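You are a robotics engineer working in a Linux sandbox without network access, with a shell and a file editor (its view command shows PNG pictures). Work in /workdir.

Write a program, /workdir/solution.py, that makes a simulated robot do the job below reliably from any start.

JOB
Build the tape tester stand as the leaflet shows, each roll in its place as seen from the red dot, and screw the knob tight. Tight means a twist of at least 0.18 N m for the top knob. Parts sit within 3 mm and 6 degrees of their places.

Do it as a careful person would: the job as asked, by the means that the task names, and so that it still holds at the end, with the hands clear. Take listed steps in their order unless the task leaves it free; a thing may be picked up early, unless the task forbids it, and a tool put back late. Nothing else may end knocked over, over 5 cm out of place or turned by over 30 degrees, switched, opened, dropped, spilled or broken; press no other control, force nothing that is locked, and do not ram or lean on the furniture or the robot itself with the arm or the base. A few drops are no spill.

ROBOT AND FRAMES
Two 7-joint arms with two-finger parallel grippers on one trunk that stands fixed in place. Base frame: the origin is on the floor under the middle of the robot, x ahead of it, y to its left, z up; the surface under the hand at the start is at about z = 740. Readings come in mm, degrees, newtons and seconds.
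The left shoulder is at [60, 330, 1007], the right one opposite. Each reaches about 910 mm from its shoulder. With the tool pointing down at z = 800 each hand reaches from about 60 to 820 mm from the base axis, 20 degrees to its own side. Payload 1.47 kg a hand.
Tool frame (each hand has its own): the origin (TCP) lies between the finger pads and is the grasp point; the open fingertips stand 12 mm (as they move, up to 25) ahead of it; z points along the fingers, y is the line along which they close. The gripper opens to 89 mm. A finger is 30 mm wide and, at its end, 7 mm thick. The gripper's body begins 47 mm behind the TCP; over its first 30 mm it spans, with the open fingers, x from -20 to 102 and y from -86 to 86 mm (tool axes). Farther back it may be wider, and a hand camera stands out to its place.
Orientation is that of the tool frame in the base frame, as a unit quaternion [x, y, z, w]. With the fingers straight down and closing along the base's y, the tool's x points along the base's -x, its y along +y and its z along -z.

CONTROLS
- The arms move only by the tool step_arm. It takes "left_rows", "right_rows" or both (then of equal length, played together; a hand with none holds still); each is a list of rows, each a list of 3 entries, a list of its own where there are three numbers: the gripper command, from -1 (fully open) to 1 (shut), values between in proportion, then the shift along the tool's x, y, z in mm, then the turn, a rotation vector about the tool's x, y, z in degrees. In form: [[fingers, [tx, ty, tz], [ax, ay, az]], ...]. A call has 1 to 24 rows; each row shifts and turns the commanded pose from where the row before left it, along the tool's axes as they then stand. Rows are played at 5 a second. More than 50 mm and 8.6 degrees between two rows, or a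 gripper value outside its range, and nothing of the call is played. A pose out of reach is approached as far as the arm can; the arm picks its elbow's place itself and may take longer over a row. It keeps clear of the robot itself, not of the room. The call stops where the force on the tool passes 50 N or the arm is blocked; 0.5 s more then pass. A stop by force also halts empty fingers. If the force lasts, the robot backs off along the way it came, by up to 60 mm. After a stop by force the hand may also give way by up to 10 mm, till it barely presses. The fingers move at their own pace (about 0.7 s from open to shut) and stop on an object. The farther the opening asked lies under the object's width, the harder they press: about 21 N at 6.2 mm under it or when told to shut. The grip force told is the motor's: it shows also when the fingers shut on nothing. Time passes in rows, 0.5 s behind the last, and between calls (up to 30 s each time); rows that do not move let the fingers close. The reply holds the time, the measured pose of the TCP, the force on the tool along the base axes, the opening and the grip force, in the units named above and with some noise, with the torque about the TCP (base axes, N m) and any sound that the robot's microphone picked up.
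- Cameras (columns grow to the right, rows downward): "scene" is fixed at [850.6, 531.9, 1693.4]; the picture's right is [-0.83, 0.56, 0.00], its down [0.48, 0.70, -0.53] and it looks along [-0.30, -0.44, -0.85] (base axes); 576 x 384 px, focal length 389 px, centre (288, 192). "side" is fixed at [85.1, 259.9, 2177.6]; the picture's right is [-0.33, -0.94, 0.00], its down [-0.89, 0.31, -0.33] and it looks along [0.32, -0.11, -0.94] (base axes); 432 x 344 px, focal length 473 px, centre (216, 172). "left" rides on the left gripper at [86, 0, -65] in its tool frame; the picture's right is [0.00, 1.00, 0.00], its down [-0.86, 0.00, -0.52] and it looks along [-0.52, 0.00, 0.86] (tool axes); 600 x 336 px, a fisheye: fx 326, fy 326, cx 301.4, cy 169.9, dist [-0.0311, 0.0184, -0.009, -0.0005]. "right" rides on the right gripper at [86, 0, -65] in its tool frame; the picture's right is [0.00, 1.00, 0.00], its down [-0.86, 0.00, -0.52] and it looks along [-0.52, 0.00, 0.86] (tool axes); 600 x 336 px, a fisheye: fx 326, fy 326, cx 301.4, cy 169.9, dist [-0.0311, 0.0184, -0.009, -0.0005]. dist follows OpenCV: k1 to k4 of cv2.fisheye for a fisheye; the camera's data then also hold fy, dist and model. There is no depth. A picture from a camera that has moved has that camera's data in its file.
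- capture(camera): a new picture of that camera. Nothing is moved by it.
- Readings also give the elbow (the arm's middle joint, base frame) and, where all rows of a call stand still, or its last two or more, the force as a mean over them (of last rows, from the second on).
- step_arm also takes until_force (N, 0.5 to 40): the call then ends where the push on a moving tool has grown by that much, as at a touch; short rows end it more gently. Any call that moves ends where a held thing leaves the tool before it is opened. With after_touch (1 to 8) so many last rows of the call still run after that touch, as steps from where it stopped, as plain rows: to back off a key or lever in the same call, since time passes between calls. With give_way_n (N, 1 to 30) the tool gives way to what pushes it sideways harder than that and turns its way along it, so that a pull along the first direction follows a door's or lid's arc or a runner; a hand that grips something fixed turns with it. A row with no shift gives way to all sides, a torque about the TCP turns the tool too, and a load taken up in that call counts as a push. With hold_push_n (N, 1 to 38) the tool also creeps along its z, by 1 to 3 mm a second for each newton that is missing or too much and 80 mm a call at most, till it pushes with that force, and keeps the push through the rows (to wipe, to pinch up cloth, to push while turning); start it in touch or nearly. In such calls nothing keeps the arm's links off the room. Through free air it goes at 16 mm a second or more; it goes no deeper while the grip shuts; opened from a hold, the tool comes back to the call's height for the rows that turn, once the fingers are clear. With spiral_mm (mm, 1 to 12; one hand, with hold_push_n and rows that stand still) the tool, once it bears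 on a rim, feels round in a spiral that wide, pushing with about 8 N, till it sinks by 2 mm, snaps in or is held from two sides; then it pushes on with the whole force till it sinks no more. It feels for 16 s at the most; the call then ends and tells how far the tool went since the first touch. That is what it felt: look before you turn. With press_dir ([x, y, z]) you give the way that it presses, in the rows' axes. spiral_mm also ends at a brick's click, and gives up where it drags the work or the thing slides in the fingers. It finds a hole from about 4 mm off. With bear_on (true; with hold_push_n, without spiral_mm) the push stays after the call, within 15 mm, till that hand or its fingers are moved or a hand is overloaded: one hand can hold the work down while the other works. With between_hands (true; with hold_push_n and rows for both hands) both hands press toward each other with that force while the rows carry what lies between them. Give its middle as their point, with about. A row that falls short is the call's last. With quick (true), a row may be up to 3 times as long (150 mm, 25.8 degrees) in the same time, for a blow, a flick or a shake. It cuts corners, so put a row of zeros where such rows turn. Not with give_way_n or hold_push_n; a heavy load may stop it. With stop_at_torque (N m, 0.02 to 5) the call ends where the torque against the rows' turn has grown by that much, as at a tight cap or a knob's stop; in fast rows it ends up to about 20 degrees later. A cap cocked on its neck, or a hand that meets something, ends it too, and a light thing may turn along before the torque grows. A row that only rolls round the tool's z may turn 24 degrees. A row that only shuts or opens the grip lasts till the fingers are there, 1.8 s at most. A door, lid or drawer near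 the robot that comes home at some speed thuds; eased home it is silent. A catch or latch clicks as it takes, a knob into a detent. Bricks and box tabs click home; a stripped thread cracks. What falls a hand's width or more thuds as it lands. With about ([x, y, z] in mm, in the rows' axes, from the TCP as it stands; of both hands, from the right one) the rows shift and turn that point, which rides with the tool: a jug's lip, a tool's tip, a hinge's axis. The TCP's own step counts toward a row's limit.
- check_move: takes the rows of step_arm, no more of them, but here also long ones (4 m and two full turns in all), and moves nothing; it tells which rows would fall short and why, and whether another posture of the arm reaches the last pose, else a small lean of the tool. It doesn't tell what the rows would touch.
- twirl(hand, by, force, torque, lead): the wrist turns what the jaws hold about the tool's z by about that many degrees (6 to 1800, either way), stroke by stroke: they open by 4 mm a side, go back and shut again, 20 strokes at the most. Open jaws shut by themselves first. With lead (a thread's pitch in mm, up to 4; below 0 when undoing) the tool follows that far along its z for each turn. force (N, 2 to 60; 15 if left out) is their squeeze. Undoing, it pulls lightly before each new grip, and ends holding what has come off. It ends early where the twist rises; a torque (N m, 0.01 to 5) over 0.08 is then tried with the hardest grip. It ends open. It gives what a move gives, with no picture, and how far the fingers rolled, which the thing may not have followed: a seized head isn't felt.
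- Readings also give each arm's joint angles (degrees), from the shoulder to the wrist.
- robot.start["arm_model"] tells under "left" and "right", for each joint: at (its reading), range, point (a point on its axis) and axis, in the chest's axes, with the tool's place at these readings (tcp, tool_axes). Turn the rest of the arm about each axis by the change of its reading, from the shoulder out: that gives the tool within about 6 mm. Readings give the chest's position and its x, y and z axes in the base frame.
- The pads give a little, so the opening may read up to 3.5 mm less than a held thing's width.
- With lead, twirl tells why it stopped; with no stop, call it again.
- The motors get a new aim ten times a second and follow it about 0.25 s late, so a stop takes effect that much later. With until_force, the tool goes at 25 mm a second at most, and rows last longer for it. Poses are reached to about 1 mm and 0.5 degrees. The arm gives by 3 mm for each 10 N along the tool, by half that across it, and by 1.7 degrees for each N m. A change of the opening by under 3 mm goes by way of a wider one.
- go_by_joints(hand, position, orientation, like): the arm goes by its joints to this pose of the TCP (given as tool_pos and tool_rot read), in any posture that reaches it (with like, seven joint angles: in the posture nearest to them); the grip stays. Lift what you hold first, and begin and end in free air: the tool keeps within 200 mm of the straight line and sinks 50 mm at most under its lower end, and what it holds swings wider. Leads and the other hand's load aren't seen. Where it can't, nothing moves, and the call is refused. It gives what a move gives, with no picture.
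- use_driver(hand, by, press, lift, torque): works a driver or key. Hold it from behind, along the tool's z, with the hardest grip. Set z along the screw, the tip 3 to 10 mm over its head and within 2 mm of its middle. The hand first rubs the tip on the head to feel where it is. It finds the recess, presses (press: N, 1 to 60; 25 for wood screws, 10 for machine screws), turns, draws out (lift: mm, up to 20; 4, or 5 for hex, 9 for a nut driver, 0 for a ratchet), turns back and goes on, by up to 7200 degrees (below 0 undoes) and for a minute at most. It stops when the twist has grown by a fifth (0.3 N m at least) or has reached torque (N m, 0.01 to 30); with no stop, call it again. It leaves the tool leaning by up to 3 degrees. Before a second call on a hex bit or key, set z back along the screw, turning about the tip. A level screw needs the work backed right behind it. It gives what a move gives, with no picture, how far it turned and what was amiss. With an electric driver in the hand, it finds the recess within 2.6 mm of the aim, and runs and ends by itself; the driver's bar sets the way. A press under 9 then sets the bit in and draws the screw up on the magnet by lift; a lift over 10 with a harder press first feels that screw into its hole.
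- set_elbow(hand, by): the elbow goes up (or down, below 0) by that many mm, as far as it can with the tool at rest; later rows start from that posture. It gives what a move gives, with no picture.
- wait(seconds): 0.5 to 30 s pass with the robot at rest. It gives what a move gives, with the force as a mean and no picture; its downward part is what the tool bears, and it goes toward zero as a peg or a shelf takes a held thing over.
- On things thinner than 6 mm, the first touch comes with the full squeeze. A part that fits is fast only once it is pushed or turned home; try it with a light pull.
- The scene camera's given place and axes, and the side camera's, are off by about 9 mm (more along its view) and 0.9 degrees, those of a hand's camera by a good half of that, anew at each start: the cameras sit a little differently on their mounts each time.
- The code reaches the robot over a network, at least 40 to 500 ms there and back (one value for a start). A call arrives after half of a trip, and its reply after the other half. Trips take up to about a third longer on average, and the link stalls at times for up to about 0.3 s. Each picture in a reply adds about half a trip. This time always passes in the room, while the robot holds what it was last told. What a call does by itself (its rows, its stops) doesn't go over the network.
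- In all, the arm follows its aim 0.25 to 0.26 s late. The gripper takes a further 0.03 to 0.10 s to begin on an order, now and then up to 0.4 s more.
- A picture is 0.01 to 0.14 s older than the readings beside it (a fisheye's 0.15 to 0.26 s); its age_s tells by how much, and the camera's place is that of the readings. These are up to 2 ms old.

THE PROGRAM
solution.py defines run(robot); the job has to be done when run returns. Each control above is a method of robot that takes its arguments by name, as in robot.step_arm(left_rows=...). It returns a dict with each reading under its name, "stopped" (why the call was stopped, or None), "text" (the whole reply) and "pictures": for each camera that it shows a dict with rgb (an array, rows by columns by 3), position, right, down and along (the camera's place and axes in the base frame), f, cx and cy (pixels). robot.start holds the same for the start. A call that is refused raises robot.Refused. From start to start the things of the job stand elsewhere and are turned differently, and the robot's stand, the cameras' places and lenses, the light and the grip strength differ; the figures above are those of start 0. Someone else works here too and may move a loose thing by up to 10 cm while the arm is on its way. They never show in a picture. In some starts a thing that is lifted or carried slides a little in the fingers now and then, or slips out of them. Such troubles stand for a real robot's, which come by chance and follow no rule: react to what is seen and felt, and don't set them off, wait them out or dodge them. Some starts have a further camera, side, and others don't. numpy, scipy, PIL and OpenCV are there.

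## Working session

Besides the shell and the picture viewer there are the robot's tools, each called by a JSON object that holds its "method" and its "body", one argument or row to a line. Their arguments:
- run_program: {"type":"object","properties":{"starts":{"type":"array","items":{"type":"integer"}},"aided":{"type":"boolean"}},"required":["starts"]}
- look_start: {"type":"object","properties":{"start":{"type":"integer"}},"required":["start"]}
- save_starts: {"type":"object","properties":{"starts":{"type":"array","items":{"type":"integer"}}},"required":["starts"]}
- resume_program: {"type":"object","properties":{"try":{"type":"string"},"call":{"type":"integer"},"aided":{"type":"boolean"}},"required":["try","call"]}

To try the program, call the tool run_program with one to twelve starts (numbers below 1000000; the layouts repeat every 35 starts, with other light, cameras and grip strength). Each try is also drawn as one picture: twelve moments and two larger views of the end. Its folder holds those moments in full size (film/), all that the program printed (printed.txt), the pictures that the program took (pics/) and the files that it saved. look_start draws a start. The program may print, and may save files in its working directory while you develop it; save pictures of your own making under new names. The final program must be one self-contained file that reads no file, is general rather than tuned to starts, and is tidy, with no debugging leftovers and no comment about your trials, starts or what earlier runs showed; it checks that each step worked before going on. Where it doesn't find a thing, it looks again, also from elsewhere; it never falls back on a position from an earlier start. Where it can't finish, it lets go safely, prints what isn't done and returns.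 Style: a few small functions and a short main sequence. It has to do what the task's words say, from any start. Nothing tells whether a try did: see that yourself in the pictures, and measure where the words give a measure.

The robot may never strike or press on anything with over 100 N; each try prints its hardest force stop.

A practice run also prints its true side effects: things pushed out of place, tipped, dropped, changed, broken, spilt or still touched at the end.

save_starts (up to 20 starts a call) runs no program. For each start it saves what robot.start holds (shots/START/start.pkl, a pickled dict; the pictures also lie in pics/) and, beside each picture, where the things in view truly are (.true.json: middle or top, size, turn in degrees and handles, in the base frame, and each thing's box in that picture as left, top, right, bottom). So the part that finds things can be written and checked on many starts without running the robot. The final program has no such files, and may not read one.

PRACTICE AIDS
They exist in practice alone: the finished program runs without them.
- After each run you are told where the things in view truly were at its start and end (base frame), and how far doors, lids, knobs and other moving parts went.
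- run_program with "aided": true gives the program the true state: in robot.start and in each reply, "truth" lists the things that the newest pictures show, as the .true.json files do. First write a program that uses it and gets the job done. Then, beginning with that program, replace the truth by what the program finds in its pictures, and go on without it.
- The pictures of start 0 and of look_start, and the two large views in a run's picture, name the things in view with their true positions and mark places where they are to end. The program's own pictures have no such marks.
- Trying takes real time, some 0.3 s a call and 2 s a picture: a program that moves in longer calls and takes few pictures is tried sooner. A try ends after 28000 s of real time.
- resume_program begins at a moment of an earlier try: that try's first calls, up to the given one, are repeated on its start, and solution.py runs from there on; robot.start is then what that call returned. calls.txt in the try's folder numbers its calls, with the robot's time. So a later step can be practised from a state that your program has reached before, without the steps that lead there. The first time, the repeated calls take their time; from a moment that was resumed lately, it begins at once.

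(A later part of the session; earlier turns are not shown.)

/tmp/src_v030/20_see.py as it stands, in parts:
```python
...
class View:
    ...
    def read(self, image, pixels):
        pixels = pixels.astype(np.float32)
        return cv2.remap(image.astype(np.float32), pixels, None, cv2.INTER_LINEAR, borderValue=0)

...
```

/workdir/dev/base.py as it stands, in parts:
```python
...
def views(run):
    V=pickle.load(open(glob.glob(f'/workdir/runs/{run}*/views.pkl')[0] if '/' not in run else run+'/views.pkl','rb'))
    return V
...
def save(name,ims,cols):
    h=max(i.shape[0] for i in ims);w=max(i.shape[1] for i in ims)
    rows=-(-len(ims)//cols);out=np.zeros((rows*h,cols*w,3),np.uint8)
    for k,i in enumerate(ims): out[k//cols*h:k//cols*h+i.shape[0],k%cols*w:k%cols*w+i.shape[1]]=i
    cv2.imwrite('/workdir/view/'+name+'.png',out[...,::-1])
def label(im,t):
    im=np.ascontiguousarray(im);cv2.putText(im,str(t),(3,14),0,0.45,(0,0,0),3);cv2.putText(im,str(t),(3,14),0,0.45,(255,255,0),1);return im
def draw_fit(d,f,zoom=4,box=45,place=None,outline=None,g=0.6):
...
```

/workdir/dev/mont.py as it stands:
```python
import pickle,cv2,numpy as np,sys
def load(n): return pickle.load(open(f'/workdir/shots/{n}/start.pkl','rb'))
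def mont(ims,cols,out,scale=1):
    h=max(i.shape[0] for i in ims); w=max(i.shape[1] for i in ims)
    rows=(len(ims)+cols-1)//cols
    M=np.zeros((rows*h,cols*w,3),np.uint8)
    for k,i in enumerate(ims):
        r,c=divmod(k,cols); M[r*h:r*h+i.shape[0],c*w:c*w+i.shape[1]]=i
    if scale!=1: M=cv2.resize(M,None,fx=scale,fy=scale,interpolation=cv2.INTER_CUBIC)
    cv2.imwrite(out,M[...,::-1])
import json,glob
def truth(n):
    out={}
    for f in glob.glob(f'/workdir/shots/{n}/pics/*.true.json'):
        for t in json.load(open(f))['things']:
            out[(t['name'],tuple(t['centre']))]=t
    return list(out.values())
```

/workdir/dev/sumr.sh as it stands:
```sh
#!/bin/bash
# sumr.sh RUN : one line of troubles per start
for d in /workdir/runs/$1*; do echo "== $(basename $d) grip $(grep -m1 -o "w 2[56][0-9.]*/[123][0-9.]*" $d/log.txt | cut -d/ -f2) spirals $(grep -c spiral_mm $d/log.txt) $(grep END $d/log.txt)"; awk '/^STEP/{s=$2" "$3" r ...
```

{"method": "run_program", "body": {
  "starts": [32,33,34,35,36,37,38,39,40,41,42,43]
}}

```text
start 32: the program ran to its end; ended at 1410 s after 704 calls; force stops 0; side effects: none; picture: runs/030_start32/film.png
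truly, at the start (base frame, mm): tester stand foot middle [609.0, 5.0, 817.0], turned -90.0 degrees; wooden peg middle [623.0, 119.0, 759.0], turned 45.0 degrees; red tester roll middle [460.0, -125.0, 750.0], turned -35.0 degrees; wooden peg middle [707.0, 319.0, 763.0], turned -115.0 degrees; yellow tester roll middle [634.0, -203.0, 754.0], turned -15.0 degrees; wooden peg middle [604.0, 191.0, 759.0], turned 76.0 degrees; green tester roll middle [536.0, 137.0, 750.0], turned -179.0 degrees; wooden peg middle [480.0, 300.0, 759.0], turned -120.0 degrees; blue tester roll middle [732.0, -22.0, 750.0], turned 94.0 degrees; round shelf middle [749.0, 125.0, 765.0], turned -90.0 degrees; wooden peg middle [731.0, 399.0, 759.0], turned -69.0 degrees; pink tester roll middle [755.0, -239.0, 754.0], turned 61.0 degrees; wooden peg middle [628.0, 461.0, 759.0], turned -113.0 degrees; orange tester roll middle [486.0, -48.0, 750.0], turned -8.0 degrees; wooden peg middle [752.0, 265.0, 763.0], turned 4.0 degrees; teal tester roll middle [682.0, -438.0, 750.0], turned -125.0 degrees
truly, at the end (base frame, mm): tester stand foot middle [608.0, 6.0, 817.0], turned -90.0 degrees; wooden peg middle [640.0, 36.0, 858.0], turned 165.0 degrees; red tester roll middle [573.0, 41.0, 774.0], turned -117.0 degrees; wooden peg middle [572.0, -30.0, 773.0], turned -145.0 degrees; yellow tester roll middle [573.0, -30.0, 774.0], turned 35.0 degrees; wooden peg middle [577.0, -25.0, 858.0], turned 176.0 degrees; green tester roll middle [644.0, -28.0, 774.0], turned -89.0 degrees; wooden peg middle [644.0, -30.0, 773.0], turned -102.0 degrees; blue tester roll middle [645.0, 41.0, 774.0], turned 24.0 degrees; round shelf middle [608.0, 6.0, 859.0], turned -91.0 degrees; wooden peg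 middle [578.0, 36.0, 858.0], turned -60.0 degrees; pink tester roll middle [578.0, 37.0, 859.0], turned 160.0 degrees; wooden peg middle [573.0, 42.0, 773.0], turned -163.0 degrees; orange tester roll middle [578.0, -25.0, 859.0], turned 11.0 degrees; wooden peg middle [645.0, 42.0, 773.0], turned -36.0 degrees; teal tester roll middle [639.0, -26.0, 859.0], turned 175.0 degrees
trouble: the red is not where it was
The stand is built and the knob is tight.

start 33: the program ran to its end; ended at 1319 s after 651 calls; force stops 0; side effects: none; picture: runs/030_start33/film.png
truly, at the start (base frame, mm): tester stand foot middle [453.0, -45.0, 817.0], turned -105.0 degrees; wooden peg middle [536.0, 295.0, 763.0], turned 46.0 degrees; red tester roll middle [461.0, -335.0, 750.0], turned -97.0 degrees; wooden peg middle [648.0, 404.0, 759.0], turned -88.0 degrees; yellow tester roll middle [567.0, -237.0, 754.0], turned -88.0 degrees; wooden peg middle [819.0, 239.0, 759.0], turned 72.0 degrees; green tester roll middle [682.0, -201.0, 754.0], turned 120.0 degrees; wooden peg middle [799.0, 299.0, 759.0], turned -158.0 degrees; blue tester roll middle [711.0, -339.0, 754.0], turned 163.0 degrees; round shelf middle [703.0, 78.0, 765.0], turned -92.0 degrees; wooden peg middle [442.0, 178.0, 759.0], turned 1.0 degrees; pink tester roll middle [815.0, -300.0, 750.0], turned 50.0 degrees; wooden peg middle [745.0, -105.0, 759.0], turned 144.0 degrees; orange tester roll middle [592.0, -334.0, 754.0], turned -23.0 degrees; wooden peg middle [617.0, 228.0, 763.0], turned 113.0 degrees; teal tester roll middle [594.0, -485.0, 750.0], turned -13.0 degrees
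truly, at the end (base frame, mm): tester stand foot middle [454.0, -45.0, 817.0], turned -105.0 degrees; wooden peg middle [433.0, -7.0, 858.0], turned 106.0 degrees; red tester roll middle [430.0, -2.0, 774.0], turned -57.0 degrees; wooden peg middle [481.0, -89.0, 773.0], turned -29.0 degrees; yellow tester roll middle [411.0, -71.0, 774.0], turned 22.0 degrees; wooden peg middle [429.0, -1.0, 773.0], turned -19.0 degrees; green tester roll middle [481.0, -88.0, 774.0], turned 140.0 degrees; wooden peg middle [498.0, -19.0, 773.0], turned 122.0 degrees; blue tester roll middle [497.0, -18.0, 774.0], turned 16.0 degrees; round shelf middle [454.0, -45.0, 859.0], turned -105.0 degrees; wooden peg middle [492.0, -23.0, 858.0], turned -40.0 degrees; pink tester roll middle [433.0, -6.0, 859.0], turned 140.0 degrees; wooden peg middle [417.0, -67.0, 858.0], turned 164.0 degrees; orange tester roll middle [418.0, -66.0, 859.0], turned 47.0 degrees; wooden peg middle [411.0, -71.0, 773.0], turned 117.0 degrees; teal tester roll middle [477.0, -82.0, 859.0], turned 6.0 degrees
trouble: the peg is not where it was
The stand is built and the knob is tight.

start 34: the program ran to its end; ended at 1187 s after 691 calls; force stops 0; side effects: none; picture: runs/030_start34/film.png
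truly, at the start (base frame, mm): tester stand foot middle [485.0, 200.0, 817.0], turned -85.0 degrees; wooden peg middle [480.0, 507.0, 759.0], turned -35.0 degrees; red tester roll middle [385.0, -80.0, 750.0], turned 13.0 degrees; wooden peg middle [808.0, 314.0, 759.0], turned -81.0 degrees; yellow tester roll middle [718.0, -309.0, 750.0], turned -88.0 degrees; wooden peg middle [599.0, 381.0, 763.0], turned 25.0 degrees; green tester roll middle [553.0, -133.0, 754.0], turned -118.0 degrees; wooden peg middle [822.0, 376.0, 759.0], turned 7.0 degrees; blue tester roll middle [625.0, -83.0, 754.0], turned -81.0 degrees; round shelf middle [686.0, 175.0, 765.0], turned -89.0 degrees; wooden peg middle [714.0, 513.0, 759.0], turned -142.0 degrees; pink tester roll middle [462.0, 45.0, 750.0], turned -56.0 degrees; wooden peg middle [871.0, 307.0, 759.0], turned -46.0 degrees; orange tester roll middle [618.0, 56.0, 750.0], turned -6.0 degrees; wooden peg middle [451.0, 349.0, 759.0], turned 160.0 degrees; teal tester roll middle [536.0, 62.0, 750.0], turned -166.0 degrees
truly, at the end (base frame, mm): tester stand foot middle [483.0, 198.0, 817.0], turned -85.0 degrees; wooden peg middle [517.0, 170.0, 858.0], turned -57.0 degrees; red tester roll middle [446.0, 231.0, 774.0], turned 32.0 degrees; wooden peg middle [512.0, 231.0, 858.0], turned 18.0 degrees; yellow tester roll middle [452.0, 160.0, 774.0], turned 31.0 degrees; wooden peg middle [522.0, 165.0, 773.0], turned 146.0 degrees; green tester roll middle [523.0, 165.0, 774.0], turned -9.0 degrees; wooden peg middle [445.0, 231.0, 773.0], turned -114.0 degrees; blue tester roll middle [517.0, 236.0, 774.0], turned -112.0 degrees; round shelf middle [484.0, 197.0, 859.0], turned -85.0 degrees; wooden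 peg middle [516.0, 236.0, 773.0], turned 77.0 degrees; pink tester roll middle [451.0, 225.0, 859.0], turned -17.0 degrees; wooden peg middle [450.0, 225.0, 858.0], turned -68.0 degrees; orange tester roll middle [456.0, 164.0, 859.0], turned 13.0 degrees; wooden peg middle [456.0, 164.0, 858.0], turned -110.0 degrees; teal tester roll middle [517.0, 170.0, 859.0], turned 133.0 degrees
trouble: the peg is not where it was
The stand is built and the knob is tight.

start 35: the program ran to its end; ended at 1326 s after 672 calls; force stops 0; side effects: none; picture: runs/030_start35/film.png
truly, at the start (base frame, mm): tester stand foot middle [523.0, 44.0, 817.0], turned -88.0 degrees; wooden peg middle [527.0, 314.0, 763.0], turned -164.0 degrees; red tester roll middle [756.0, -23.0, 750.0], turned 89.0 degrees; wooden peg middle [644.0, 390.0, 763.0], turned -135.0 degrees; yellow tester roll middle [704.0, -351.0, 750.0], turned 175.0 degrees; wooden peg middle [406.0, 326.0, 759.0], turned 48.0 degrees; green tester roll middle [471.0, -166.0, 750.0], turned -62.0 degrees; wooden peg middle [585.0, 199.0, 759.0], turned -97.0 degrees; blue tester roll middle [696.0, -124.0, 754.0], turned 29.0 degrees; round shelf middle [699.0, 175.0, 765.0], turned -90.0 degrees; wooden peg middle [390.0, 82.0, 759.0], turned 165.0 degrees; pink tester roll middle [380.0, -57.0, 750.0], turned -41.0 degrees; wooden peg middle [403.0, 185.0, 759.0], turned -131.0 degrees; orange tester roll middle [721.0, -262.0, 754.0], turned -111.0 degrees; wooden peg middle [676.0, -20.0, 759.0], turned 32.0 degrees; teal tester roll middle [389.0, -228.0, 750.0], turned 129.0 degrees
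truly, at the end (base frame, mm): tester stand foot middle [523.0, 45.0, 817.0], turned -89.0 degrees; wooden peg middle [493.0, 75.0, 858.0], turned -174.0 degrees; red tester roll middle [488.0, 79.0, 774.0], turned -12.0 degrees; wooden peg middle [555.0, 76.0, 858.0], turned -175.0 degrees; yellow tester roll middle [489.0, 10.0, 774.0], turned -66.0 degrees; wooden peg middle [487.0, 80.0, 773.0], turned -83.0 degrees; green tester roll middle [561.0, 11.0, 774.0], turned 67.0 degrees; wooden peg middle [559.0, 81.0, 773.0], turned 142.0 degrees; blue tester roll middle [559.0, 81.0, 774.0], turned -35.0 degrees; round shelf middle [524.0, 45.0, 859.0], turned -89.0 degrees; wooden peg middle [556.0, 14.0, 858.0], turned 84.0 degrees; pink tester roll middle [493.0, 75.0, 859.0], turned 110.0 degrees; wooden peg middle [494.0, 13.0, 858.0], turned -133.0 degrees; orange tester roll middle [494.0, 14.0, 859.0], turned -11.0 degrees; wooden peg middle [488.0, 9.0, 773.0], turned 90.0 degrees; teal tester roll middle [557.0, 13.0, 859.0], turned 39.0 degrees
trouble: the shelf has left the fingers
The stand is built and the knob is tight.

start 36: the program ran to its end; ended at 1120 s after 665 calls; force stops 0; side effects: none; picture: runs/030_start36/film.png
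truly, at the start (base frame, mm): tester stand foot middle [504.0, 101.0, 817.0], turned 10.0 degrees; wooden peg middle [395.0, 281.0, 759.0], turned 174.0 degrees; red tester roll middle [346.0, -186.0, 750.0], turned 29.0 degrees; wooden peg middle [661.0, 432.0, 763.0], turned -124.0 degrees; yellow tester roll middle [759.0, 99.0, 750.0], turned 108.0 degrees; wooden peg middle [592.0, 311.0, 759.0], turned 43.0 degrees; green tester roll middle [555.0, 237.0, 750.0], turned -157.0 degrees; wooden peg middle [891.0, 440.0, 759.0], turned -72.0 degrees; blue tester roll middle [839.0, -145.0, 750.0], turned -59.0 degrees; round shelf middle [695.0, 229.0, 765.0], turned -91.0 degrees; wooden peg middle [459.0, 379.0, 759.0], turned -172.0 degrees; pink tester roll middle [624.0, -52.0, 754.0], turned -16.0 degrees; wooden peg middle [595.0, 543.0, 759.0], turned 20.0 degrees; orange tester roll middle [533.0, -304.0, 750.0], turned -110.0 degrees; wooden peg middle [696.0, 120.0, 759.0], turned 98.0 degrees; teal tester roll middle [560.0, -61.0, 754.0], turned -90.0 degrees
truly, at the end (base frame, mm): tester stand foot middle [505.0, 101.0, 817.0], turned 9.0 degrees; wooden peg middle [475.0, 59.0, 773.0], turned -107.0 degrees; red tester roll middle [475.0, 59.0, 774.0], turned 40.0 degrees; wooden peg middle [534.0, 142.0, 773.0], turned 95.0 degrees; yellow tester roll middle [546.0, 72.0, 774.0], turned -113.0 degrees; wooden peg middle [470.0, 127.0, 858.0], turned -17.0 degrees; green tester roll middle [534.0, 141.0, 774.0], turned 172.0 degrees; wooden peg middle [480.0, 66.0, 858.0], turned -11.0 degrees; blue tester roll middle [464.0, 132.0, 774.0], turned -69.0 degrees; round shelf middle [505.0, 101.0, 859.0], turned -171.0 degrees; wooden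 peg middle [541.0, 76.0, 858.0], turned 107.0 degrees; pink tester roll middle [480.0, 67.0, 859.0], turned -46.0 degrees; wooden peg middle [463.0, 131.0, 773.0], turned -41.0 degrees; orange tester roll middle [541.0, 76.0, 859.0], turned -82.0 degrees; wooden peg middle [546.0, 72.0, 773.0], turned -123.0 degrees; teal tester roll middle [531.0, 138.0, 859.0], turned -180.0 degrees
trouble: the peg is not where it was
The stand is built and the knob is tight.

start 37: the program ran to its end; ended at 1187 s after 647 calls; force stops 0; side effects: none; picture: runs/030_start37/film.png
truly, at the start (base frame, mm): tester stand foot middle [609.0, 55.0, 817.0], turned -90.0 degrees; wooden peg middle [469.0, 208.0, 759.0], turned -5.0 degrees; red tester roll middle [510.0, -173.0, 750.0], turned -92.0 degrees; wooden peg middle [400.0, 334.0, 759.0], turned -87.0 degrees; yellow tester roll middle [726.0, -232.0, 754.0], turned -37.0 degrees; wooden peg middle [879.0, 402.0, 759.0], turned 23.0 degrees; green tester roll middle [549.0, 177.0, 750.0], turned 144.0 degrees; wooden peg middle [435.0, 265.0, 759.0], turned 149.0 degrees; blue tester roll middle [520.0, -72.0, 750.0], turned 157.0 degrees; round shelf middle [759.0, 164.0, 765.0], turned -89.0 degrees; wooden peg middle [515.0, 380.0, 759.0], turned 37.0 degrees; pink tester roll middle [864.0, -323.0, 750.0], turned -6.0 degrees; wooden peg middle [497.0, 94.0, 759.0], turned -22.0 degrees; orange tester roll middle [632.0, -131.0, 754.0], turned 19.0 degrees; wooden peg middle [771.0, 397.0, 763.0], turned -49.0 degrees; teal tester roll middle [774.0, -19.0, 750.0], turned 11.0 degrees
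truly, at the end (base frame, mm): tester stand foot middle [610.0, 55.0, 817.0], turned -89.0 degrees; wooden peg middle [579.0, 23.0, 858.0], turned 94.0 degrees; red tester roll middle [574.0, 89.0, 774.0], turned -91.0 degrees; wooden peg middle [646.0, 19.0, 773.0], turned -46.0 degrees; yellow tester roll middle [575.0, 20.0, 774.0], turned 63.0 degrees; wooden peg middle [574.0, 90.0, 773.0], turned -66.0 degrees; green tester roll middle [647.0, 20.0, 774.0], turned 175.0 degrees; wooden peg middle [645.0, 91.0, 773.0], turned 130.0 degrees; blue tester roll middle [645.0, 90.0, 774.0], turned 58.0 degrees; round shelf middle [610.0, 54.0, 859.0], turned -90.0 degrees; wooden peg middle [641.0, 24.0, 858.0], turned -54.0 degrees; pink tester roll middle [579.0, 85.0, 859.0], turned 124.0 degrees; wooden peg middle [579.0, 85.0, 858.0], turned -101.0 degrees; orange tester roll middle [580.0, 24.0, 859.0], turned 99.0 degrees; wooden peg middle [575.0, 19.0, 773.0], turned -99.0 degrees; teal tester roll middle [642.0, 24.0, 859.0], turned 22.0 degrees
The stand is built and the knob is tight.

start 38: the program ran to its end; ended at 1285 s after 630 calls; force stops 0; side effects: none; picture: runs/030_start38/film.png
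truly, at the start (base frame, mm): tester stand foot middle [559.0, 105.0, 817.0], turned -90.0 degrees; wooden peg middle [413.0, 389.0, 759.0], turned 35.0 degrees; red tester roll middle [832.0, -186.0, 750.0], turned 106.0 degrees; wooden peg middle [397.0, 193.0, 759.0], turned 85.0 degrees; yellow tester roll middle [373.0, 2.0, 750.0], turned -165.0 degrees; wooden peg middle [514.0, 477.0, 759.0], turned 13.0 degrees; green tester roll middle [646.0, -98.0, 754.0], turned 96.0 degrees; wooden peg middle [747.0, 510.0, 759.0], turned 165.0 degrees; blue tester roll middle [377.0, -117.0, 750.0], turned 141.0 degrees; round shelf middle [707.0, 206.0, 765.0], turned -91.0 degrees; wooden peg middle [421.0, 333.0, 759.0], turned 172.0 degrees; pink tester roll middle [549.0, -121.0, 754.0], turned 172.0 degrees; wooden peg middle [430.0, 149.0, 759.0], turned 89.0 degrees; orange tester roll middle [733.0, 26.0, 750.0], turned -151.0 degrees; wooden peg middle [834.0, 358.0, 759.0], turned -143.0 degrees; teal tester roll middle [450.0, -41.0, 750.0], turned -50.0 degrees
truly, at the end (base frame, mm): tester stand foot middle [561.0, 106.0, 817.0], turned -91.0 degrees; wooden peg middle [531.0, 75.0, 858.0], turned 26.0 degrees; red tester roll middle [528.0, 143.0, 774.0], turned 84.0 degrees; wooden peg middle [527.0, 143.0, 773.0], turned -28.0 degrees; yellow tester roll middle [525.0, 70.0, 774.0], turned -56.0 degrees; wooden peg middle [593.0, 136.0, 858.0], turned 122.0 degrees; green tester roll middle [597.0, 70.0, 774.0], turned -146.0 degrees; wooden peg middle [524.0, 70.0, 773.0], turned 123.0 degrees; blue tester roll middle [598.0, 140.0, 774.0], turned 49.0 degrees; round shelf middle [562.0, 106.0, 859.0], turned -1.0 degrees; wooden peg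 middle [593.0, 74.0, 858.0], turned 80.0 degrees; pink tester roll middle [533.0, 136.0, 859.0], turned 141.0 degrees; wooden peg middle [598.0, 141.0, 773.0], turned 78.0 degrees; orange tester roll middle [532.0, 75.0, 859.0], turned -72.0 degrees; wooden peg middle [531.0, 137.0, 858.0], turned -144.0 degrees; teal tester roll middle [594.0, 74.0, 859.0], turned -11.0 degrees
The stand is built and the knob is tight.

start 39: the program ran to its end; ended at 1510 s after 811 calls; force stops 0; side effects: none; picture: runs/030_start39/film.png
truly, at the start (base frame, mm): tester stand foot middle [500.0, -26.0, 817.0], turned 58.0 degrees; wooden peg middle [526.0, 376.0, 759.0], turned 61.0 degrees; red tester roll middle [547.0, -291.0, 754.0], turned -154.0 degrees; wooden peg middle [543.0, 283.0, 763.0], turned -43.0 degrees; yellow tester roll middle [397.0, -196.0, 750.0], turned -151.0 degrees; wooden peg middle [697.0, 348.0, 759.0], turned 91.0 degrees; green tester roll middle [598.0, -367.0, 754.0], turned 174.0 degrees; wooden peg middle [604.0, 373.0, 759.0], turned -16.0 degrees; blue tester roll middle [646.0, -468.0, 750.0], turned 122.0 degrees; round shelf middle [709.0, 80.0, 765.0], turned -94.0 degrees; wooden peg middle [451.0, 143.0, 759.0], turned -104.0 degrees; pink tester roll middle [479.0, -188.0, 750.0], turned -10.0 degrees; wooden peg middle [780.0, 399.0, 759.0], turned 55.0 degrees; orange tester roll middle [851.0, -305.0, 750.0], turned 127.0 degrees; wooden peg middle [812.0, 233.0, 759.0], turned 56.0 degrees; teal tester roll middle [466.0, -297.0, 750.0], turned -2.0 degrees
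truly, at the end (base frame, mm): tester stand foot middle [501.0, -25.0, 817.0], turned 58.0 degrees; wooden peg middle [452.0, -37.0, 773.0], turned -8.0 degrees; red tester roll middle [514.0, -74.0, 774.0], turned 115.0 degrees; wooden peg middle [551.0, -14.0, 773.0], turned 49.0 degrees; yellow tester roll middle [550.0, -13.0, 774.0], turned -81.0 degrees; wooden peg middle [459.0, -35.0, 858.0], turned 51.0 degrees; green tester roll middle [491.0, 24.0, 774.0], turned -156.0 degrees; wooden peg middle [545.0, -16.0, 858.0], turned 25.0 degrees; blue tester roll middle [453.0, -37.0, 774.0], turned 76.0 degrees; round shelf middle [502.0, -26.0, 859.0], turned -122.0 degrees; wooden peg middle [490.0, 24.0, 773.0], turned 137.0 degrees; pink tester roll middle [512.0, -68.0, 859.0], turned 130.0 degrees; wooden peg middle [512.0, -69.0, 858.0], turned 21.0 degrees; orange tester roll middle [546.0, -16.0, 859.0], turned 117.0 degrees; wooden peg middle [492.0, 17.0, 858.0], turned 36.0 degrees; teal tester roll middle [491.0, 17.0, 859.0], turned 148.0 degrees
trouble: the peg has left the fingers
trouble: the peg has left the fingers
trouble: the peg has left the fingers
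The stand is built and the knob is tight.

start 40: the program ran to its end; ended at 1175 s after 679 calls; force stops 0; side effects: none; picture: runs/030_start40/film.png
truly, at the start (base frame, mm): tester stand foot middle [508.0, 109.0, 817.0], turned 115.0 degrees; wooden peg middle [502.0, 467.0, 759.0], turned 15.0 degrees; red tester roll middle [724.0, -151.0, 754.0], turned 46.0 degrees; wooden peg middle [517.0, 563.0, 759.0], turned -24.0 degrees; yellow tester roll middle [433.0, -303.0, 750.0], turned -65.0 degrees; wooden peg middle [598.0, 269.0, 759.0], turned 57.0 degrees; green tester roll middle [358.0, -20.0, 750.0], turned -145.0 degrees; wooden peg middle [717.0, 368.0, 763.0], turned -151.0 degrees; blue tester roll middle [713.0, -227.0, 754.0], turned 160.0 degrees; round shelf middle [704.0, 231.0, 765.0], turned -92.0 degrees; wooden peg middle [447.0, 366.0, 759.0], turned 15.0 degrees; pink tester roll middle [562.0, -57.0, 754.0], turned -132.0 degrees; wooden peg middle [450.0, 276.0, 759.0], turned 42.0 degrees; orange tester roll middle [724.0, -52.0, 754.0], turned 130.0 degrees; wooden peg middle [661.0, 414.0, 763.0], turned -145.0 degrees; teal tester roll middle [633.0, -194.0, 754.0], turned 71.0 degrees
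truly, at the end (base frame, mm): tester stand foot middle [436.0, 101.0, 817.0], turned 114.0 degrees; wooden peg middle [477.0, 86.0, 858.0], turned 14.0 degrees; red tester roll middle [484.0, 83.0, 774.0], turned 145.0 degrees; wooden peg middle [483.0, 83.0, 773.0], turned -155.0 degrees; yellow tester roll middle [454.0, 148.0, 774.0], turned -85.0 degrees; wooden peg middle [388.0, 120.0, 773.0], turned 125.0 degrees; green tester roll middle [388.0, 120.0, 774.0], turned 125.0 degrees; wooden peg middle [420.0, 61.0, 858.0], turned -170.0 degrees; blue tester roll middle [418.0, 55.0, 774.0], turned -50.0 degrees; round shelf middle [436.0, 102.0, 859.0], turned -66.0 degrees; wooden peg middle [452.0, 143.0, 858.0], turned 24.0 degrees; pink tester roll middle [479.0, 86.0, 859.0], turned -53.0 degrees; wooden peg middle [396.0, 118.0, 858.0], turned -9.0 degrees; orange tester roll middle [454.0, 143.0, 859.0], turned 80.0 degrees; wooden peg middle [454.0, 148.0, 773.0], turned 135.0 degrees; teal tester roll middle [397.0, 118.0, 859.0], turned 111.0 degrees
trouble: the foot is not where it was
The stand is built and the knob is tight.

start 41: the program ran to its end; ended at 1254 s after 714 calls; force stops 0; side effects: none; picture: runs/030_start41/film.png
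truly, at the start (base frame, mm): tester stand foot middle [586.0, -27.0, 817.0], turned -91.0 degrees; wooden peg middle [624.0, 391.0, 759.0], turned -137.0 degrees; red tester roll middle [655.0, -457.0, 750.0], turned -2.0 degrees; wooden peg middle [604.0, 94.0, 759.0], turned -95.0 degrees; yellow tester roll middle [648.0, -181.0, 754.0], turned 171.0 degrees; wooden peg middle [682.0, 351.0, 759.0], turned -33.0 degrees; green tester roll middle [760.0, -360.0, 754.0], turned -94.0 degrees; wooden peg middle [705.0, -31.0, 759.0], turned 141.0 degrees; blue tester roll middle [757.0, -267.0, 754.0], turned -104.0 degrees; round shelf middle [755.0, 88.0, 765.0], turned -90.0 degrees; wooden peg middle [769.0, 232.0, 763.0], turned 101.0 degrees; pink tester roll middle [641.0, -319.0, 754.0], turned -179.0 degrees; wooden peg middle [506.0, 317.0, 759.0], turned -160.0 degrees; orange tester roll middle [451.0, -396.0, 750.0], turned 141.0 degrees; wooden peg middle [904.0, 223.0, 759.0], turned 156.0 degrees; teal tester roll middle [613.0, -247.0, 754.0], turned 103.0 degrees
truly, at the end (base frame, mm): tester stand foot middle [586.0, -24.0, 817.0], turned -91.0 degrees; wooden peg middle [622.0, 10.0, 773.0], turned 71.0 degrees; red tester roll middle [552.0, 12.0, 774.0], turned 37.0 degrees; wooden peg middle [551.0, 12.0, 773.0], turned -105.0 degrees; yellow tester roll middle [551.0, -59.0, 774.0], turned -109.0 degrees; wooden peg middle [615.0, -56.0, 858.0], turned -25.0 degrees; green tester roll middle [621.0, -62.0, 774.0], turned 66.0 degrees; wooden peg middle [556.0, 7.0, 858.0], turned -17.0 degrees; blue tester roll middle [622.0, 10.0, 774.0], turned 125.0 degrees; round shelf middle [586.0, -25.0, 859.0], turned -92.0 degrees; wooden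 peg middle [550.0, -59.0, 773.0], turned 100.0 degrees; pink tester roll middle [556.0, 7.0, 859.0], turned -8.0 degrees; wooden peg middle [621.0, -61.0, 773.0], turned -117.0 degrees; orange tester roll middle [554.0, -53.0, 859.0], turned 150.0 degrees; wooden peg middle [618.0, 6.0, 858.0], turned 77.0 degrees; teal tester roll middle [616.0, -56.0, 859.0], turned 112.0 degrees
trouble: the hand met something on its way
trouble: the peg is not where it was
The stand is built and the knob is tight.

start 42: the program ran to its end; ended at 1639 s after 860 calls; force stops 0; side effects: none; picture: runs/030_start42/film.png
truly, at the start (base frame, mm): tester stand foot middle [559.0, -45.0, 817.0], turned -90.0 degrees; wooden peg middle [612.0, 387.0, 759.0], turned 131.0 degrees; red tester roll middle [717.0, -465.0, 750.0], turned 27.0 degrees; wooden peg middle [411.0, 170.0, 759.0], turned -150.0 degrees; yellow tester roll middle [687.0, -289.0, 754.0], turned 28.0 degrees; wooden peg middle [492.0, 71.0, 759.0], turned 8.0 degrees; green tester roll middle [691.0, -115.0, 750.0], turned 33.0 degrees; wooden peg middle [500.0, 341.0, 759.0], turned -67.0 degrees; blue tester roll middle [681.0, -38.0, 750.0], turned 167.0 degrees; round shelf middle [699.0, 75.0, 765.0], turned -90.0 degrees; wooden peg middle [582.0, 242.0, 763.0], turned -62.0 degrees; pink tester roll middle [595.0, -313.0, 754.0], turned -139.0 degrees; wooden peg middle [698.0, 293.0, 763.0], turned -165.0 degrees; orange tester roll middle [832.0, -321.0, 750.0], turned -65.0 degrees; wooden peg middle [434.0, 280.0, 759.0], turned 35.0 degrees; teal tester roll middle [435.0, -312.0, 750.0], turned -105.0 degrees
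truly, at the end (base frame, mm): tester stand foot middle [560.0, -45.0, 817.0], turned -90.0 degrees; wooden peg middle [591.0, -77.0, 858.0], turned 38.0 degrees; red tester roll middle [526.0, -9.0, 774.0], turned -3.0 degrees; wooden peg middle [525.0, -9.0, 773.0], turned 99.0 degrees; yellow tester roll middle [524.0, -81.0, 774.0], turned 70.0 degrees; wooden peg middle [596.0, -10.0, 773.0], turned -70.0 degrees; green tester roll middle [595.0, -80.0, 774.0], turned 132.0 degrees; wooden peg middle [529.0, -76.0, 858.0], turned -87.0 degrees; blue tester roll middle [596.0, -11.0, 774.0], turned 77.0 degrees; round shelf middle [560.0, -45.0, 859.0], turned -90.0 degrees; wooden peg middle [524.0, -81.0, 773.0], turned -102.0 degrees; pink tester roll middle [529.0, -14.0, 859.0], turned -59.0 degrees; wooden peg middle [530.0, -14.0, 858.0], turned 55.0 degrees; orange tester roll middle [531.0, -75.0, 859.0], turned -38.0 degrees; wooden peg middle [596.0, -81.0, 773.0], turned 75.0 degrees; teal tester roll middle [591.0, -77.0, 859.0], turned -86.0 degrees
trouble: the green is not where it was
trouble: the knob has left the fingers
trouble: the knob has shifted
trouble: the knob has shifted
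The stand is built and the knob is tight.

start 43: the program ran to its end; ended at 1257 s after 677 calls; force stops 0; side effects: none; picture: runs/030_start43/film.png
truly, at the start (base frame, mm): tester stand foot middle [440.0, 124.0, 817.0], turned 174.0 degrees; wooden peg middle [705.0, 342.0, 763.0], turned -174.0 degrees; red tester roll middle [652.0, -412.0, 750.0], turned -173.0 degrees; wooden peg middle [608.0, 418.0, 759.0], turned -131.0 degrees; yellow tester roll middle [476.0, -274.0, 750.0], turned 43.0 degrees; wooden peg middle [580.0, 248.0, 763.0], turned -165.0 degrees; green tester roll middle [615.0, -32.0, 750.0], turned -46.0 degrees; wooden peg middle [778.0, 425.0, 759.0], turned 146.0 degrees; blue tester roll middle [714.0, 15.0, 750.0], turned -90.0 degrees; round shelf middle [679.0, 130.0, 765.0], turned -90.0 degrees; wooden peg middle [807.0, 316.0, 759.0], turned 55.0 degrees; pink tester roll middle [521.0, -430.0, 750.0], turned -177.0 degrees; wooden peg middle [599.0, 307.0, 763.0], turned -14.0 degrees; orange tester roll middle [370.0, -85.0, 750.0], turned -85.0 degrees; wooden peg middle [663.0, 265.0, 763.0], turned -90.0 degrees; teal tester roll middle [685.0, -238.0, 754.0], turned -29.0 degrees
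truly, at the end (base frame, mm): tester stand foot middle [442.0, 117.0, 817.0], turned 166.0 degrees; wooden peg middle [479.0, 140.0, 858.0], turned 125.0 degrees; red tester roll middle [486.0, 142.0, 774.0], turned 9.0 degrees; wooden peg middle [465.0, 80.0, 858.0], turned -170.0 degrees; yellow tester roll middle [417.0, 160.0, 774.0], turned 79.0 degrees; wooden peg middle [405.0, 93.0, 858.0], turned 116.0 degrees; green tester roll middle [400.0, 91.0, 774.0], turned -44.0 degrees; wooden peg middle [485.0, 143.0, 773.0], turned 32.0 degrees; blue tester roll middle [468.0, 75.0, 774.0], turned -48.0 degrees; round shelf middle [442.0, 117.0, 859.0], turned -103.0 degrees; wooden peg middle [468.0, 74.0, 773.0], turned 129.0 degrees; pink tester roll middle [479.0, 140.0, 859.0], turned -85.0 degrees; wooden peg middle [415.0, 160.0, 773.0], turned -154.0 degrees; orange tester roll middle [419.0, 152.0, 859.0], turned -52.0 degrees; wooden peg middle [398.0, 91.0, 773.0], turned -26.0 degrees; teal tester roll middle [405.0, 93.0, 859.0], turned 42.0 degrees
trouble: the peg is not where it was
The stand is built and the knob is tight.
```

```bash
cd /workdir; dev/sumr.sh 030 | cut -c1-900; ls runs/030_start35/film
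```

```text
== 030_start32 grip 27.6 spirals 0 END real 1639 cpu 83
  331[red 3 r0] the red is not where it was;  684[knob 0 r0] VIA right [795. -59. 776.  20.  25.] tip_by 0 kn;
== 030_start33 grip 23.1 spirals 1 END real 1598 cpu 84
  59[peg 0 r0] TIPPED peg [617. 213. 744.] 55 206 0.09;  60[peg 0 r0] the peg is not where it was;  303[blue 2 r0] SLID 2.0101197026521898 Hold(kind='roll', offset;  372[shelf 0 r0] SLID 7.5958701901468135 Hold(kind='shelf', offse;
== 030_start34 grip 28.3 spirals 1 END real 1485 cpu 83
  117[peg 1 r0] TIPPED peg [609. 357. 744.] 54 333 0.32;  118[peg 1 r0] the peg is not where it was;  675[knob 0 r0] VIA left [734.  56. 776. 320.  25.] tip_by 0 kno;
== 030_start35 grip 23.8 spirals 2 END real 1629 cpu 80
  351[shelf 0 r0] the shelf has left the fingers;
== 030_start36 grip 25.3 spirals 0 END real 1420 cpu 79
  441[peg 2 r0] TIPPED peg [614. 287. 740.] 56 347 0.16;  442[peg 2 r0] the peg is not where it was;
== 030_start37 grip 28.1 spirals 0 END real 1428 cpu 72

== 030_start38 grip 28.1 spirals 1 END real 1562 cpu 71

== 030_start39 grip 27.8 spirals 0 END real 1843 cpu 109
  72[peg 0 r0] the peg has left the fingers;  96[peg 0 r1] TIPPED peg [554.  17. 764.] 90 158 0.93;  98[peg 0 r1] VIA right [564.  13. 801. 338. -35.] tip_by 90 p;  381[red 3 r0] SLID 2.6828653888765115 Hold(kind='roll', offset;  437[peg 0 r0] the peg has left the fingers;  460[peg 0 r1] TIPPED peg [748. 374. 740.] 90 36 1.0;  560[peg 3 r0] VIA left [736. 365. 774.  36.  57.] tip_by -90 p;  595[peg 3 r0] heard: thud'];  597[peg 3 r0] the peg has left the fingers;  627[peg 3 r1] TIPPED peg [453. 137. 740.] 90 24 1.0;  628[peg 3 r1] VIA left [463. 141. 777.  24. -35.] tip_by 90 pe;
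== 030_start40 grip 27.9 spirals 0 END real 1480 cpu 80
  29[] the foot is not where it was;  657[knob 0 r0] VIA left [736.  56. 776. 350.  25.] tip_by 0 kno;
== 030_start41 grip 22.3 spirals 1 END real 1558 cpu 90
  202[peg 3 r0] MOVED stand 3.109540753050212;  493[peg 3 r0] TIPPED peg [694. -37. 740.] 46 27 0.61;  494[peg 3 r0] VIA right [695. -37. 774.  27.  -3.] tip_by 37 p;  499[peg 3 r0] the hand met something on its way;  529[peg 3 r1] TIPPED peg [698. -29. 740.] 50 171 0.25;  530[peg 3 r1] the peg is not where it was;
== 030_start42 grip 28.2 spirals 0 END real 1923 cpu 121
  243[green 1 r0] the green is not where it was;  457[peg 1 r0] SLID 3.1027804169885944 Hold(kind='peg', offset=;  688[knob 0 r0] the knob has left the fingers;  719[knob 0 r1] TIPPED knob [361. -66. 738.] 176 145 0.64;  720[knob 0 r1] VIA right [349. -58. 772. 325.  57.] tip_by -90 ;  733[knob 0 r1] TIPPED knob [363. -67. 740.] 181 52 0.84;  756[knob 0 r1] TIPPED knob [ 418. -141.  740.] 93 160 0.83;  757[knob 0 r1] VIA right [ 407. -137.  777.  160.  -31.] tip_by;  768[knob 0 r1] TIPPED knob [ 419. -141.  740.] 91 160 0.81;  773[knob 0 r1] the knob has shifted;  804[knob 0 r2] TIPPED knob [ 418. -141.  740.] 92 159 0.84;  805[knob 0 r2] VIA right [ 407. -137.  777.  159.  -31.] tip_by;  818[knob 0 r2] TIPPED knob [ 419. -141.  740.] 91 159 0.94;  823[knob 0 r2] the knob has shifted;  854[knob 0 r3] TIPPED knob [ 417. -141.  740.] 93 160 0.78;  855[knob 0 r3] VIA right [ 407. -137.  777
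== 030_start43 grip 20.3 spirals 2 END real 1546 cpu 84
  133[peg 1 r0] MOVED stand 3.1978340840334716;  166[peg 2 r0] SLID 3.3170127051562814 Hold(kind='peg', offset=;  190[peg 3 r0] TIPPED peg [766. 404. 740.] 56 261 0.24;  191[peg 3 r0] the peg is not where it was;
00_0s.png
01_47s.png
02_80s.png
03_152s.png
04_224s.png
05_311s.png
06_432s.png
07_602s.png
08_806s.png
09_1001s.png
10_1170s.png
11_1326s.png
```

```bash
cd /workdir; echo 35; sed -n 336,354p runs/030_start35/log.txt | cut -c1-190; grep -n STOCK runs/030_start35/log.txt | cut -c1-110; echo 41; sed -n 483,500p runs/030_start41/log.txt | cut -c1-170;  sed -n 519,531p runs/030_start41/log.txt | cut -c1-250; grep -n STOCK runs/030_start41/log.txt | tail -1 | cut -c1-300; echo 42; sed -n 764,773p runs/030_start42/log.txt | cut -c1-170
```

```text
35
#287 594.8 l wait  at [485.8  82.7 831.1 -80.2  35.1] e [-0.2 -0.1 -0.8] w 53.0/0.1 F [0.6, 0.1, 0.5]  
   fit v53 seat_part [487.  77. 763.   0.   0.   0.] d [-0.06 -0.39 -0.95  0.    0.    0.  ] q 0.77
STEP shelf 0 round 0 call 288
#289 598.2 l step  at [485.9  83.  985.4 -80.1  35. ] e [-0.1  0.2  0.4] w 53.0/0.1 F [0.2, 0.0, 0.3]  
#290 599.5 l step  at [485.8  82.6 985.2 -80.2  35.1] e [-0.2 -0.2  0.2] w 46.9/0.0 F [0.3, -0.5, 0.3]  
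#291 602.2 l go_b  at [698.3 175.9 984.7 -19.9  12. ] e [ 0.  0. -0.] w 46.9/0.0 F [0.9, 0.6, 0.0]  
#292 608.9 l step {'until_force': 4} at [698.2 176.2 837.2 -20.   12.1] e [ 0.3  0.1 -1.1] w 46.9/0.0 F [1.9, 0.5, 0.0]  
#293 610.1 l wait  at [698.3 176.2 837.5 -20.   12.1] e [ 0.4  0.1 -0.8] w 46.9/0.1 F [-0.1, 0.3, 0.2]  
   fit v54 sight [698.7 175.2 740.    0.    0.    0.1] d [-0.34 -0.45  0.    0.    0.    0.05] q 0.88
#295 611.8 l step {'until_force': 4} at [697.2 175.9 831.4 -20.   12. ] e [-0.4  0.2 -1.9] w 46.9/0.1 F [-0.1, -0.5, -0.1]  
#296 614.2 l step {'until_force': 4} at [698.2 174.8 792.6 -20.   12.1] e [ 0.6 -0.9 -0.7] w 46.9/0.0 F [0.0, 0.4, -0.1]  
#297 615.5 l wait  at [698.1 175.  792.5 -20.   12.1] e [ 0.5 -0.7 -0.8] w 46.9/0.0 F [0.1, 0.3, 0.3]  
   fit v55 sight [698.4 175.1 740.    0.    0.    0.2] d [-0.3  -0.09  0.    0.    0.    0.09] q 0.77
#299 617.5 l step  at [698.1 175.1 792.5 -20.   12.1] e [ 0.5 -0.6 -0.8] w 29.3/24.1 F [-0.3, 0.3, 0.5]  
#301 620.7 l step  at [697.7 175.3 837.1 -20.   12.1] e [ 0.1 -0.4 -1.2] w 38.7/0.1 F [0.0, 0.1, 0.4]  
TROUBLE the shelf has left the fingers
#301 620.7 l step  at [697.7 175.3 837.1 -20.   12.1] e [ 0.1 -0.4 -1.2] w 38.7/0.1 F [0.0, 0.1, 0.4]  
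STEP shelf 0 round 1 call 301
#302 623.2 l step  at [697.8 175.7 983.3 -20.   12.1] e [ 0.2  0.  -1.7] w 38.7/0.0 F [0.0, 1.1, -1.1]  
64:STOCK [794.   55.5 740. ] 0.0 [('shelf', 699, 176, 740), ('yellow', 703, -350, 740), ('pink', 378, -56, 740
372:STOCK [794.   55.5 740. ] 0.0 [('shelf', 698, 177, 740), ('pink', 378, -56, 740), ('teal', 388, -227, 740)
41
#411 738.8 l step  at [ 622.2   13.3  983.5 -109.8   43. ] e [ 1.1 -1.4 -1.5] w 35.5/0.0 F [-0.2, -0.1, -0.4]  
#412 741.4 l go_b  at [ 486.4  306.1 1042.5  -64.8   21.3] e [-0.  0.  0.] w 35.5/0.0 F [0.5, 0.1, -0.8]  
#413 743.0 l go_b  at [ 350.1  599.9 1100.7    0.2    0.1] e [-0.  0.  0.] w 35.5/0.1 F [-0.1, -0.7, -0.5]  
#414 744.0 r step  at [ 379.8 -329.2 1149.7    0.3    0.1] e [-0.2  0.8 -0.3] w 43.5/0.2 F [0.0, 0.7, -0.7]  
#415 747.0 r go_b  at [651.3 -57.5 985.1  29.7  -0.1] e [ 0.  0. -0.] w 43.5/0.0 F [-0.7, -0.4, 0.9]  
#416 755.2 r step {'until_force': 4} at [704.9 -30.  825.9  29.7  -0.1] e [-0.5  1.1 -0.1] w 43.5/0.0 F [0.6, -0.4, 0.1]  
#417 756.2 r wait  at [705.1 -30.  826.1  29.7  -0.1] e [-0.3  1.1  0.1] w 43.5/0.0 F [0.6, -0.9, 0.5]  
   fit v76 sight [707.2 -30.2 740.    0.    0.   -6.1] d [1.88 0.9  0.   0.   0.   0.  ] q 0.43
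   fit v76 identify [705.4 -30.9 740.    0.    0.    0. ] d [-0.3  0.5  0.   0.   0.   0. ] q 0.32
   fit v76 identify [682.2 -43.  748.4 -21.   41.1  26.6] d [ 0.94  0.07 -1.31  1.4  -9.18  2.56] q 0.61
TIPPED peg [694. -37. 740.] 46 27 0.61
VIA right [695. -37. 774.  27.  -3.] tip_by 37 peg [694. -37. 740.] 46
#419 761.3 r step  at [649.9 -56.9 986.2  29.7  -0. ] e [-1.  -0.6  1.2] w 43.5/0.0 F [-0.2, 0.4, -0.4]  
#420 762.3 r step  at [650.2 -56.9 986.3  30.1  -0. ] e [-0.7 -0.6  1.3] w 32.6/0.0 F [0.3, -0.3, 0.1]  
#421 763.2 r go_b  at [640.3 -62.7 984.6  26.5  -3. ] e [-0. -0. -0.] w 32.6/0.1 F [-0.5, -0.1, 0.1]  
#422 769.1 r step {'until_force': 4} at [676.7 -44.4 872.3  26.6  -3.1] e [-18.   -7.8  53.4] w 32.6/0.0 F [-0.7, -0.9, 0.1] TOUCH 
TROUBLE the hand met something on its way
STEP peg 3 round 1 call 422
STOCK [843.5 -34.5 740. ] 2.0 [('orange', 451, -396, 740), ('teal', 613, -247, 744), ('purple', 801, -23, 740), ('pink', 640, -319, 744), ('peg', 705, -31, 740), ('knob', 451, -227, 740)]
#446 806.5 l go_b  at [ 548.   444.6 1102.1   -6.6   13.4] e [-0.  0. -0.] w 88.3/0.0 F [-0.1, 0.2, -0.4]  
#447 807.9 l go_b  at [ 349.8  600.2 1100.1    0.1    0.3] e [-0.  0. -0.] w 88.3/0.1 F [-0.1, 0.2, 0.3]  
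#448 809.1 r step  at [ 745.1 -250.  1105.1    0.3   27. ] e [0.1 0.  0.1] w 43.7/0.1 F [-0.1, -1.0, 0.2]  
#449 811.3 r go_b  at [650.8 -57.4 985.4  29.9   0.1] e [-0.  0. -0.] w 43.7/0.0 F [-0.3, 0.3, 0.0]  
#450 818.9 r step {'until_force': 4} at [705.9 -32.2 828.4  29.9   0.1] e [ 0.7 -1.2  2.4] w 43.7/0.0 F [0.2, 0.3, -0.1]  
#451 820.0 r wait  at [706.  -32.2 828.5  29.9   0.1] e [ 0.8 -1.2  2.5] w 43.7/0.0 F [0.1, 0.3, 0.0]  
   fit v83 sight [699.1 -29.8 740.    0.    0.  -24.3] d [-6.06  1.15  0.    0.    0.    0.  ] q 0.15
   fit v83 identify [678.2 -16.7 740.    0.    0.    0. ] d [-8.06  2.87  0.    0.    0.    0.  ] q 0.25
   fit v83 identify [712.5 -30.6 748.9  -7.3 -49.2 171.3] d [ 0.38  6.47 -0.77  4.18  4.61  3.27] q 0.25
TIPPED peg [698. -29. 740.] 50 171 0.25
TROUBLE the peg is not where it was
STEP peg 3 round 2 call 452
549:STOCK [843.5 -34.5 740. ] 2.0 [('orange', 451, -396, 740), ('teal', 613, -247, 744), ('purple', 801, -25, 740), ('pink', 641, -319, 744), ('peg', 685, -89, 740), ('knob', 451, -227, 740)]
42
#656 1260.5 r wait  at [ 407.7 -136.9  821.2  160.3  -30.9] e [ 0.9 -0.1 -0.7] w 38.4/0.1 F [0.1, -0.2, -1.7]  
   fit v119 sight [ 431.3 -146.   756.7  -31.8  -86.   160. ] d [ 1.43 -0.75 -0.48  0.02  1.54 -0.16] q 0.76
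   fit v119 identify [ 421.9 -142.6  740.     0.     0.     0. ] d [ 1.48 -0.86  0.    0.    0.    0.  ] q 0.51
   fit v119 identify [ 431.2 -145.9  756.4  -31.7  -85.4  159.7] d [ 0.65  1.16  0.45  4.91 -3.21  3.69] q 0.81
TIPPED knob [ 419. -141.  740.] 91 160 0.81
#658 1262.7 r step {'until_force': 4} at [ 408.9 -137.4  817.2  160.3  -30.9] e [0.8 0.  0.3] w 38.4/0.0 F [0.7, -0.1, 0.4]  
#659 1265.1 r step {'until_force': 4} at [ 409.2 -137.7  776.5  160.1  -31. ] e [ 1.1 -0.3 -0.4] w 38.4/0.0 F [-0.4, -0.8, -0.2]  
#660 1266.3 r wait  at [ 409.  -137.6  776.3  160.3  -30.9] e [ 0.9 -0.2 -0.6] w 38.4/0.1 F [-0.1, -0.5, 0.3]  
   fit v120 sight [ 435.3 -147.3  756.9  -31.9  -86.6  159.8] d [ 4.1  -1.42  0.41 -0.22 -1.2   0.09] q 0.68
TROUBLE the knob has shifted
```

```bash
cd /workdir; cat > /tmp/a.py <<'E'
exec(open('/workdir/dev/base.py').read())
ims=[]
V=views('030_start41')
for i,d in enumerate(V):
    fs=[f for f in d['fits'] if f['who']=='identify']
    if fs and d['pose'][2]<900 and fs[-1]['outline'].shape[0] and abs(fs[-1]['place'][0]-695)<30: ims.append(label(draw_fit(d,fs[-1],2,110),f"41 v{i} {fs[-1]['share']:.2f}"))
V=views('030_start42')
for i,d in enumerate(V):
    fs=[f for f in d['fits'] if f['who'] in('identify','sight')]
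    if fs and d['pose'][4]<-25 and len(ims)<8: ims.append(label(draw_fit(d,fs[-1],2,110),f"42 v{i} {fs[-1]['share']:.2f}"))
save('a',ims,4)
E
python /tmp/a.py
```

```text
(no output)
```

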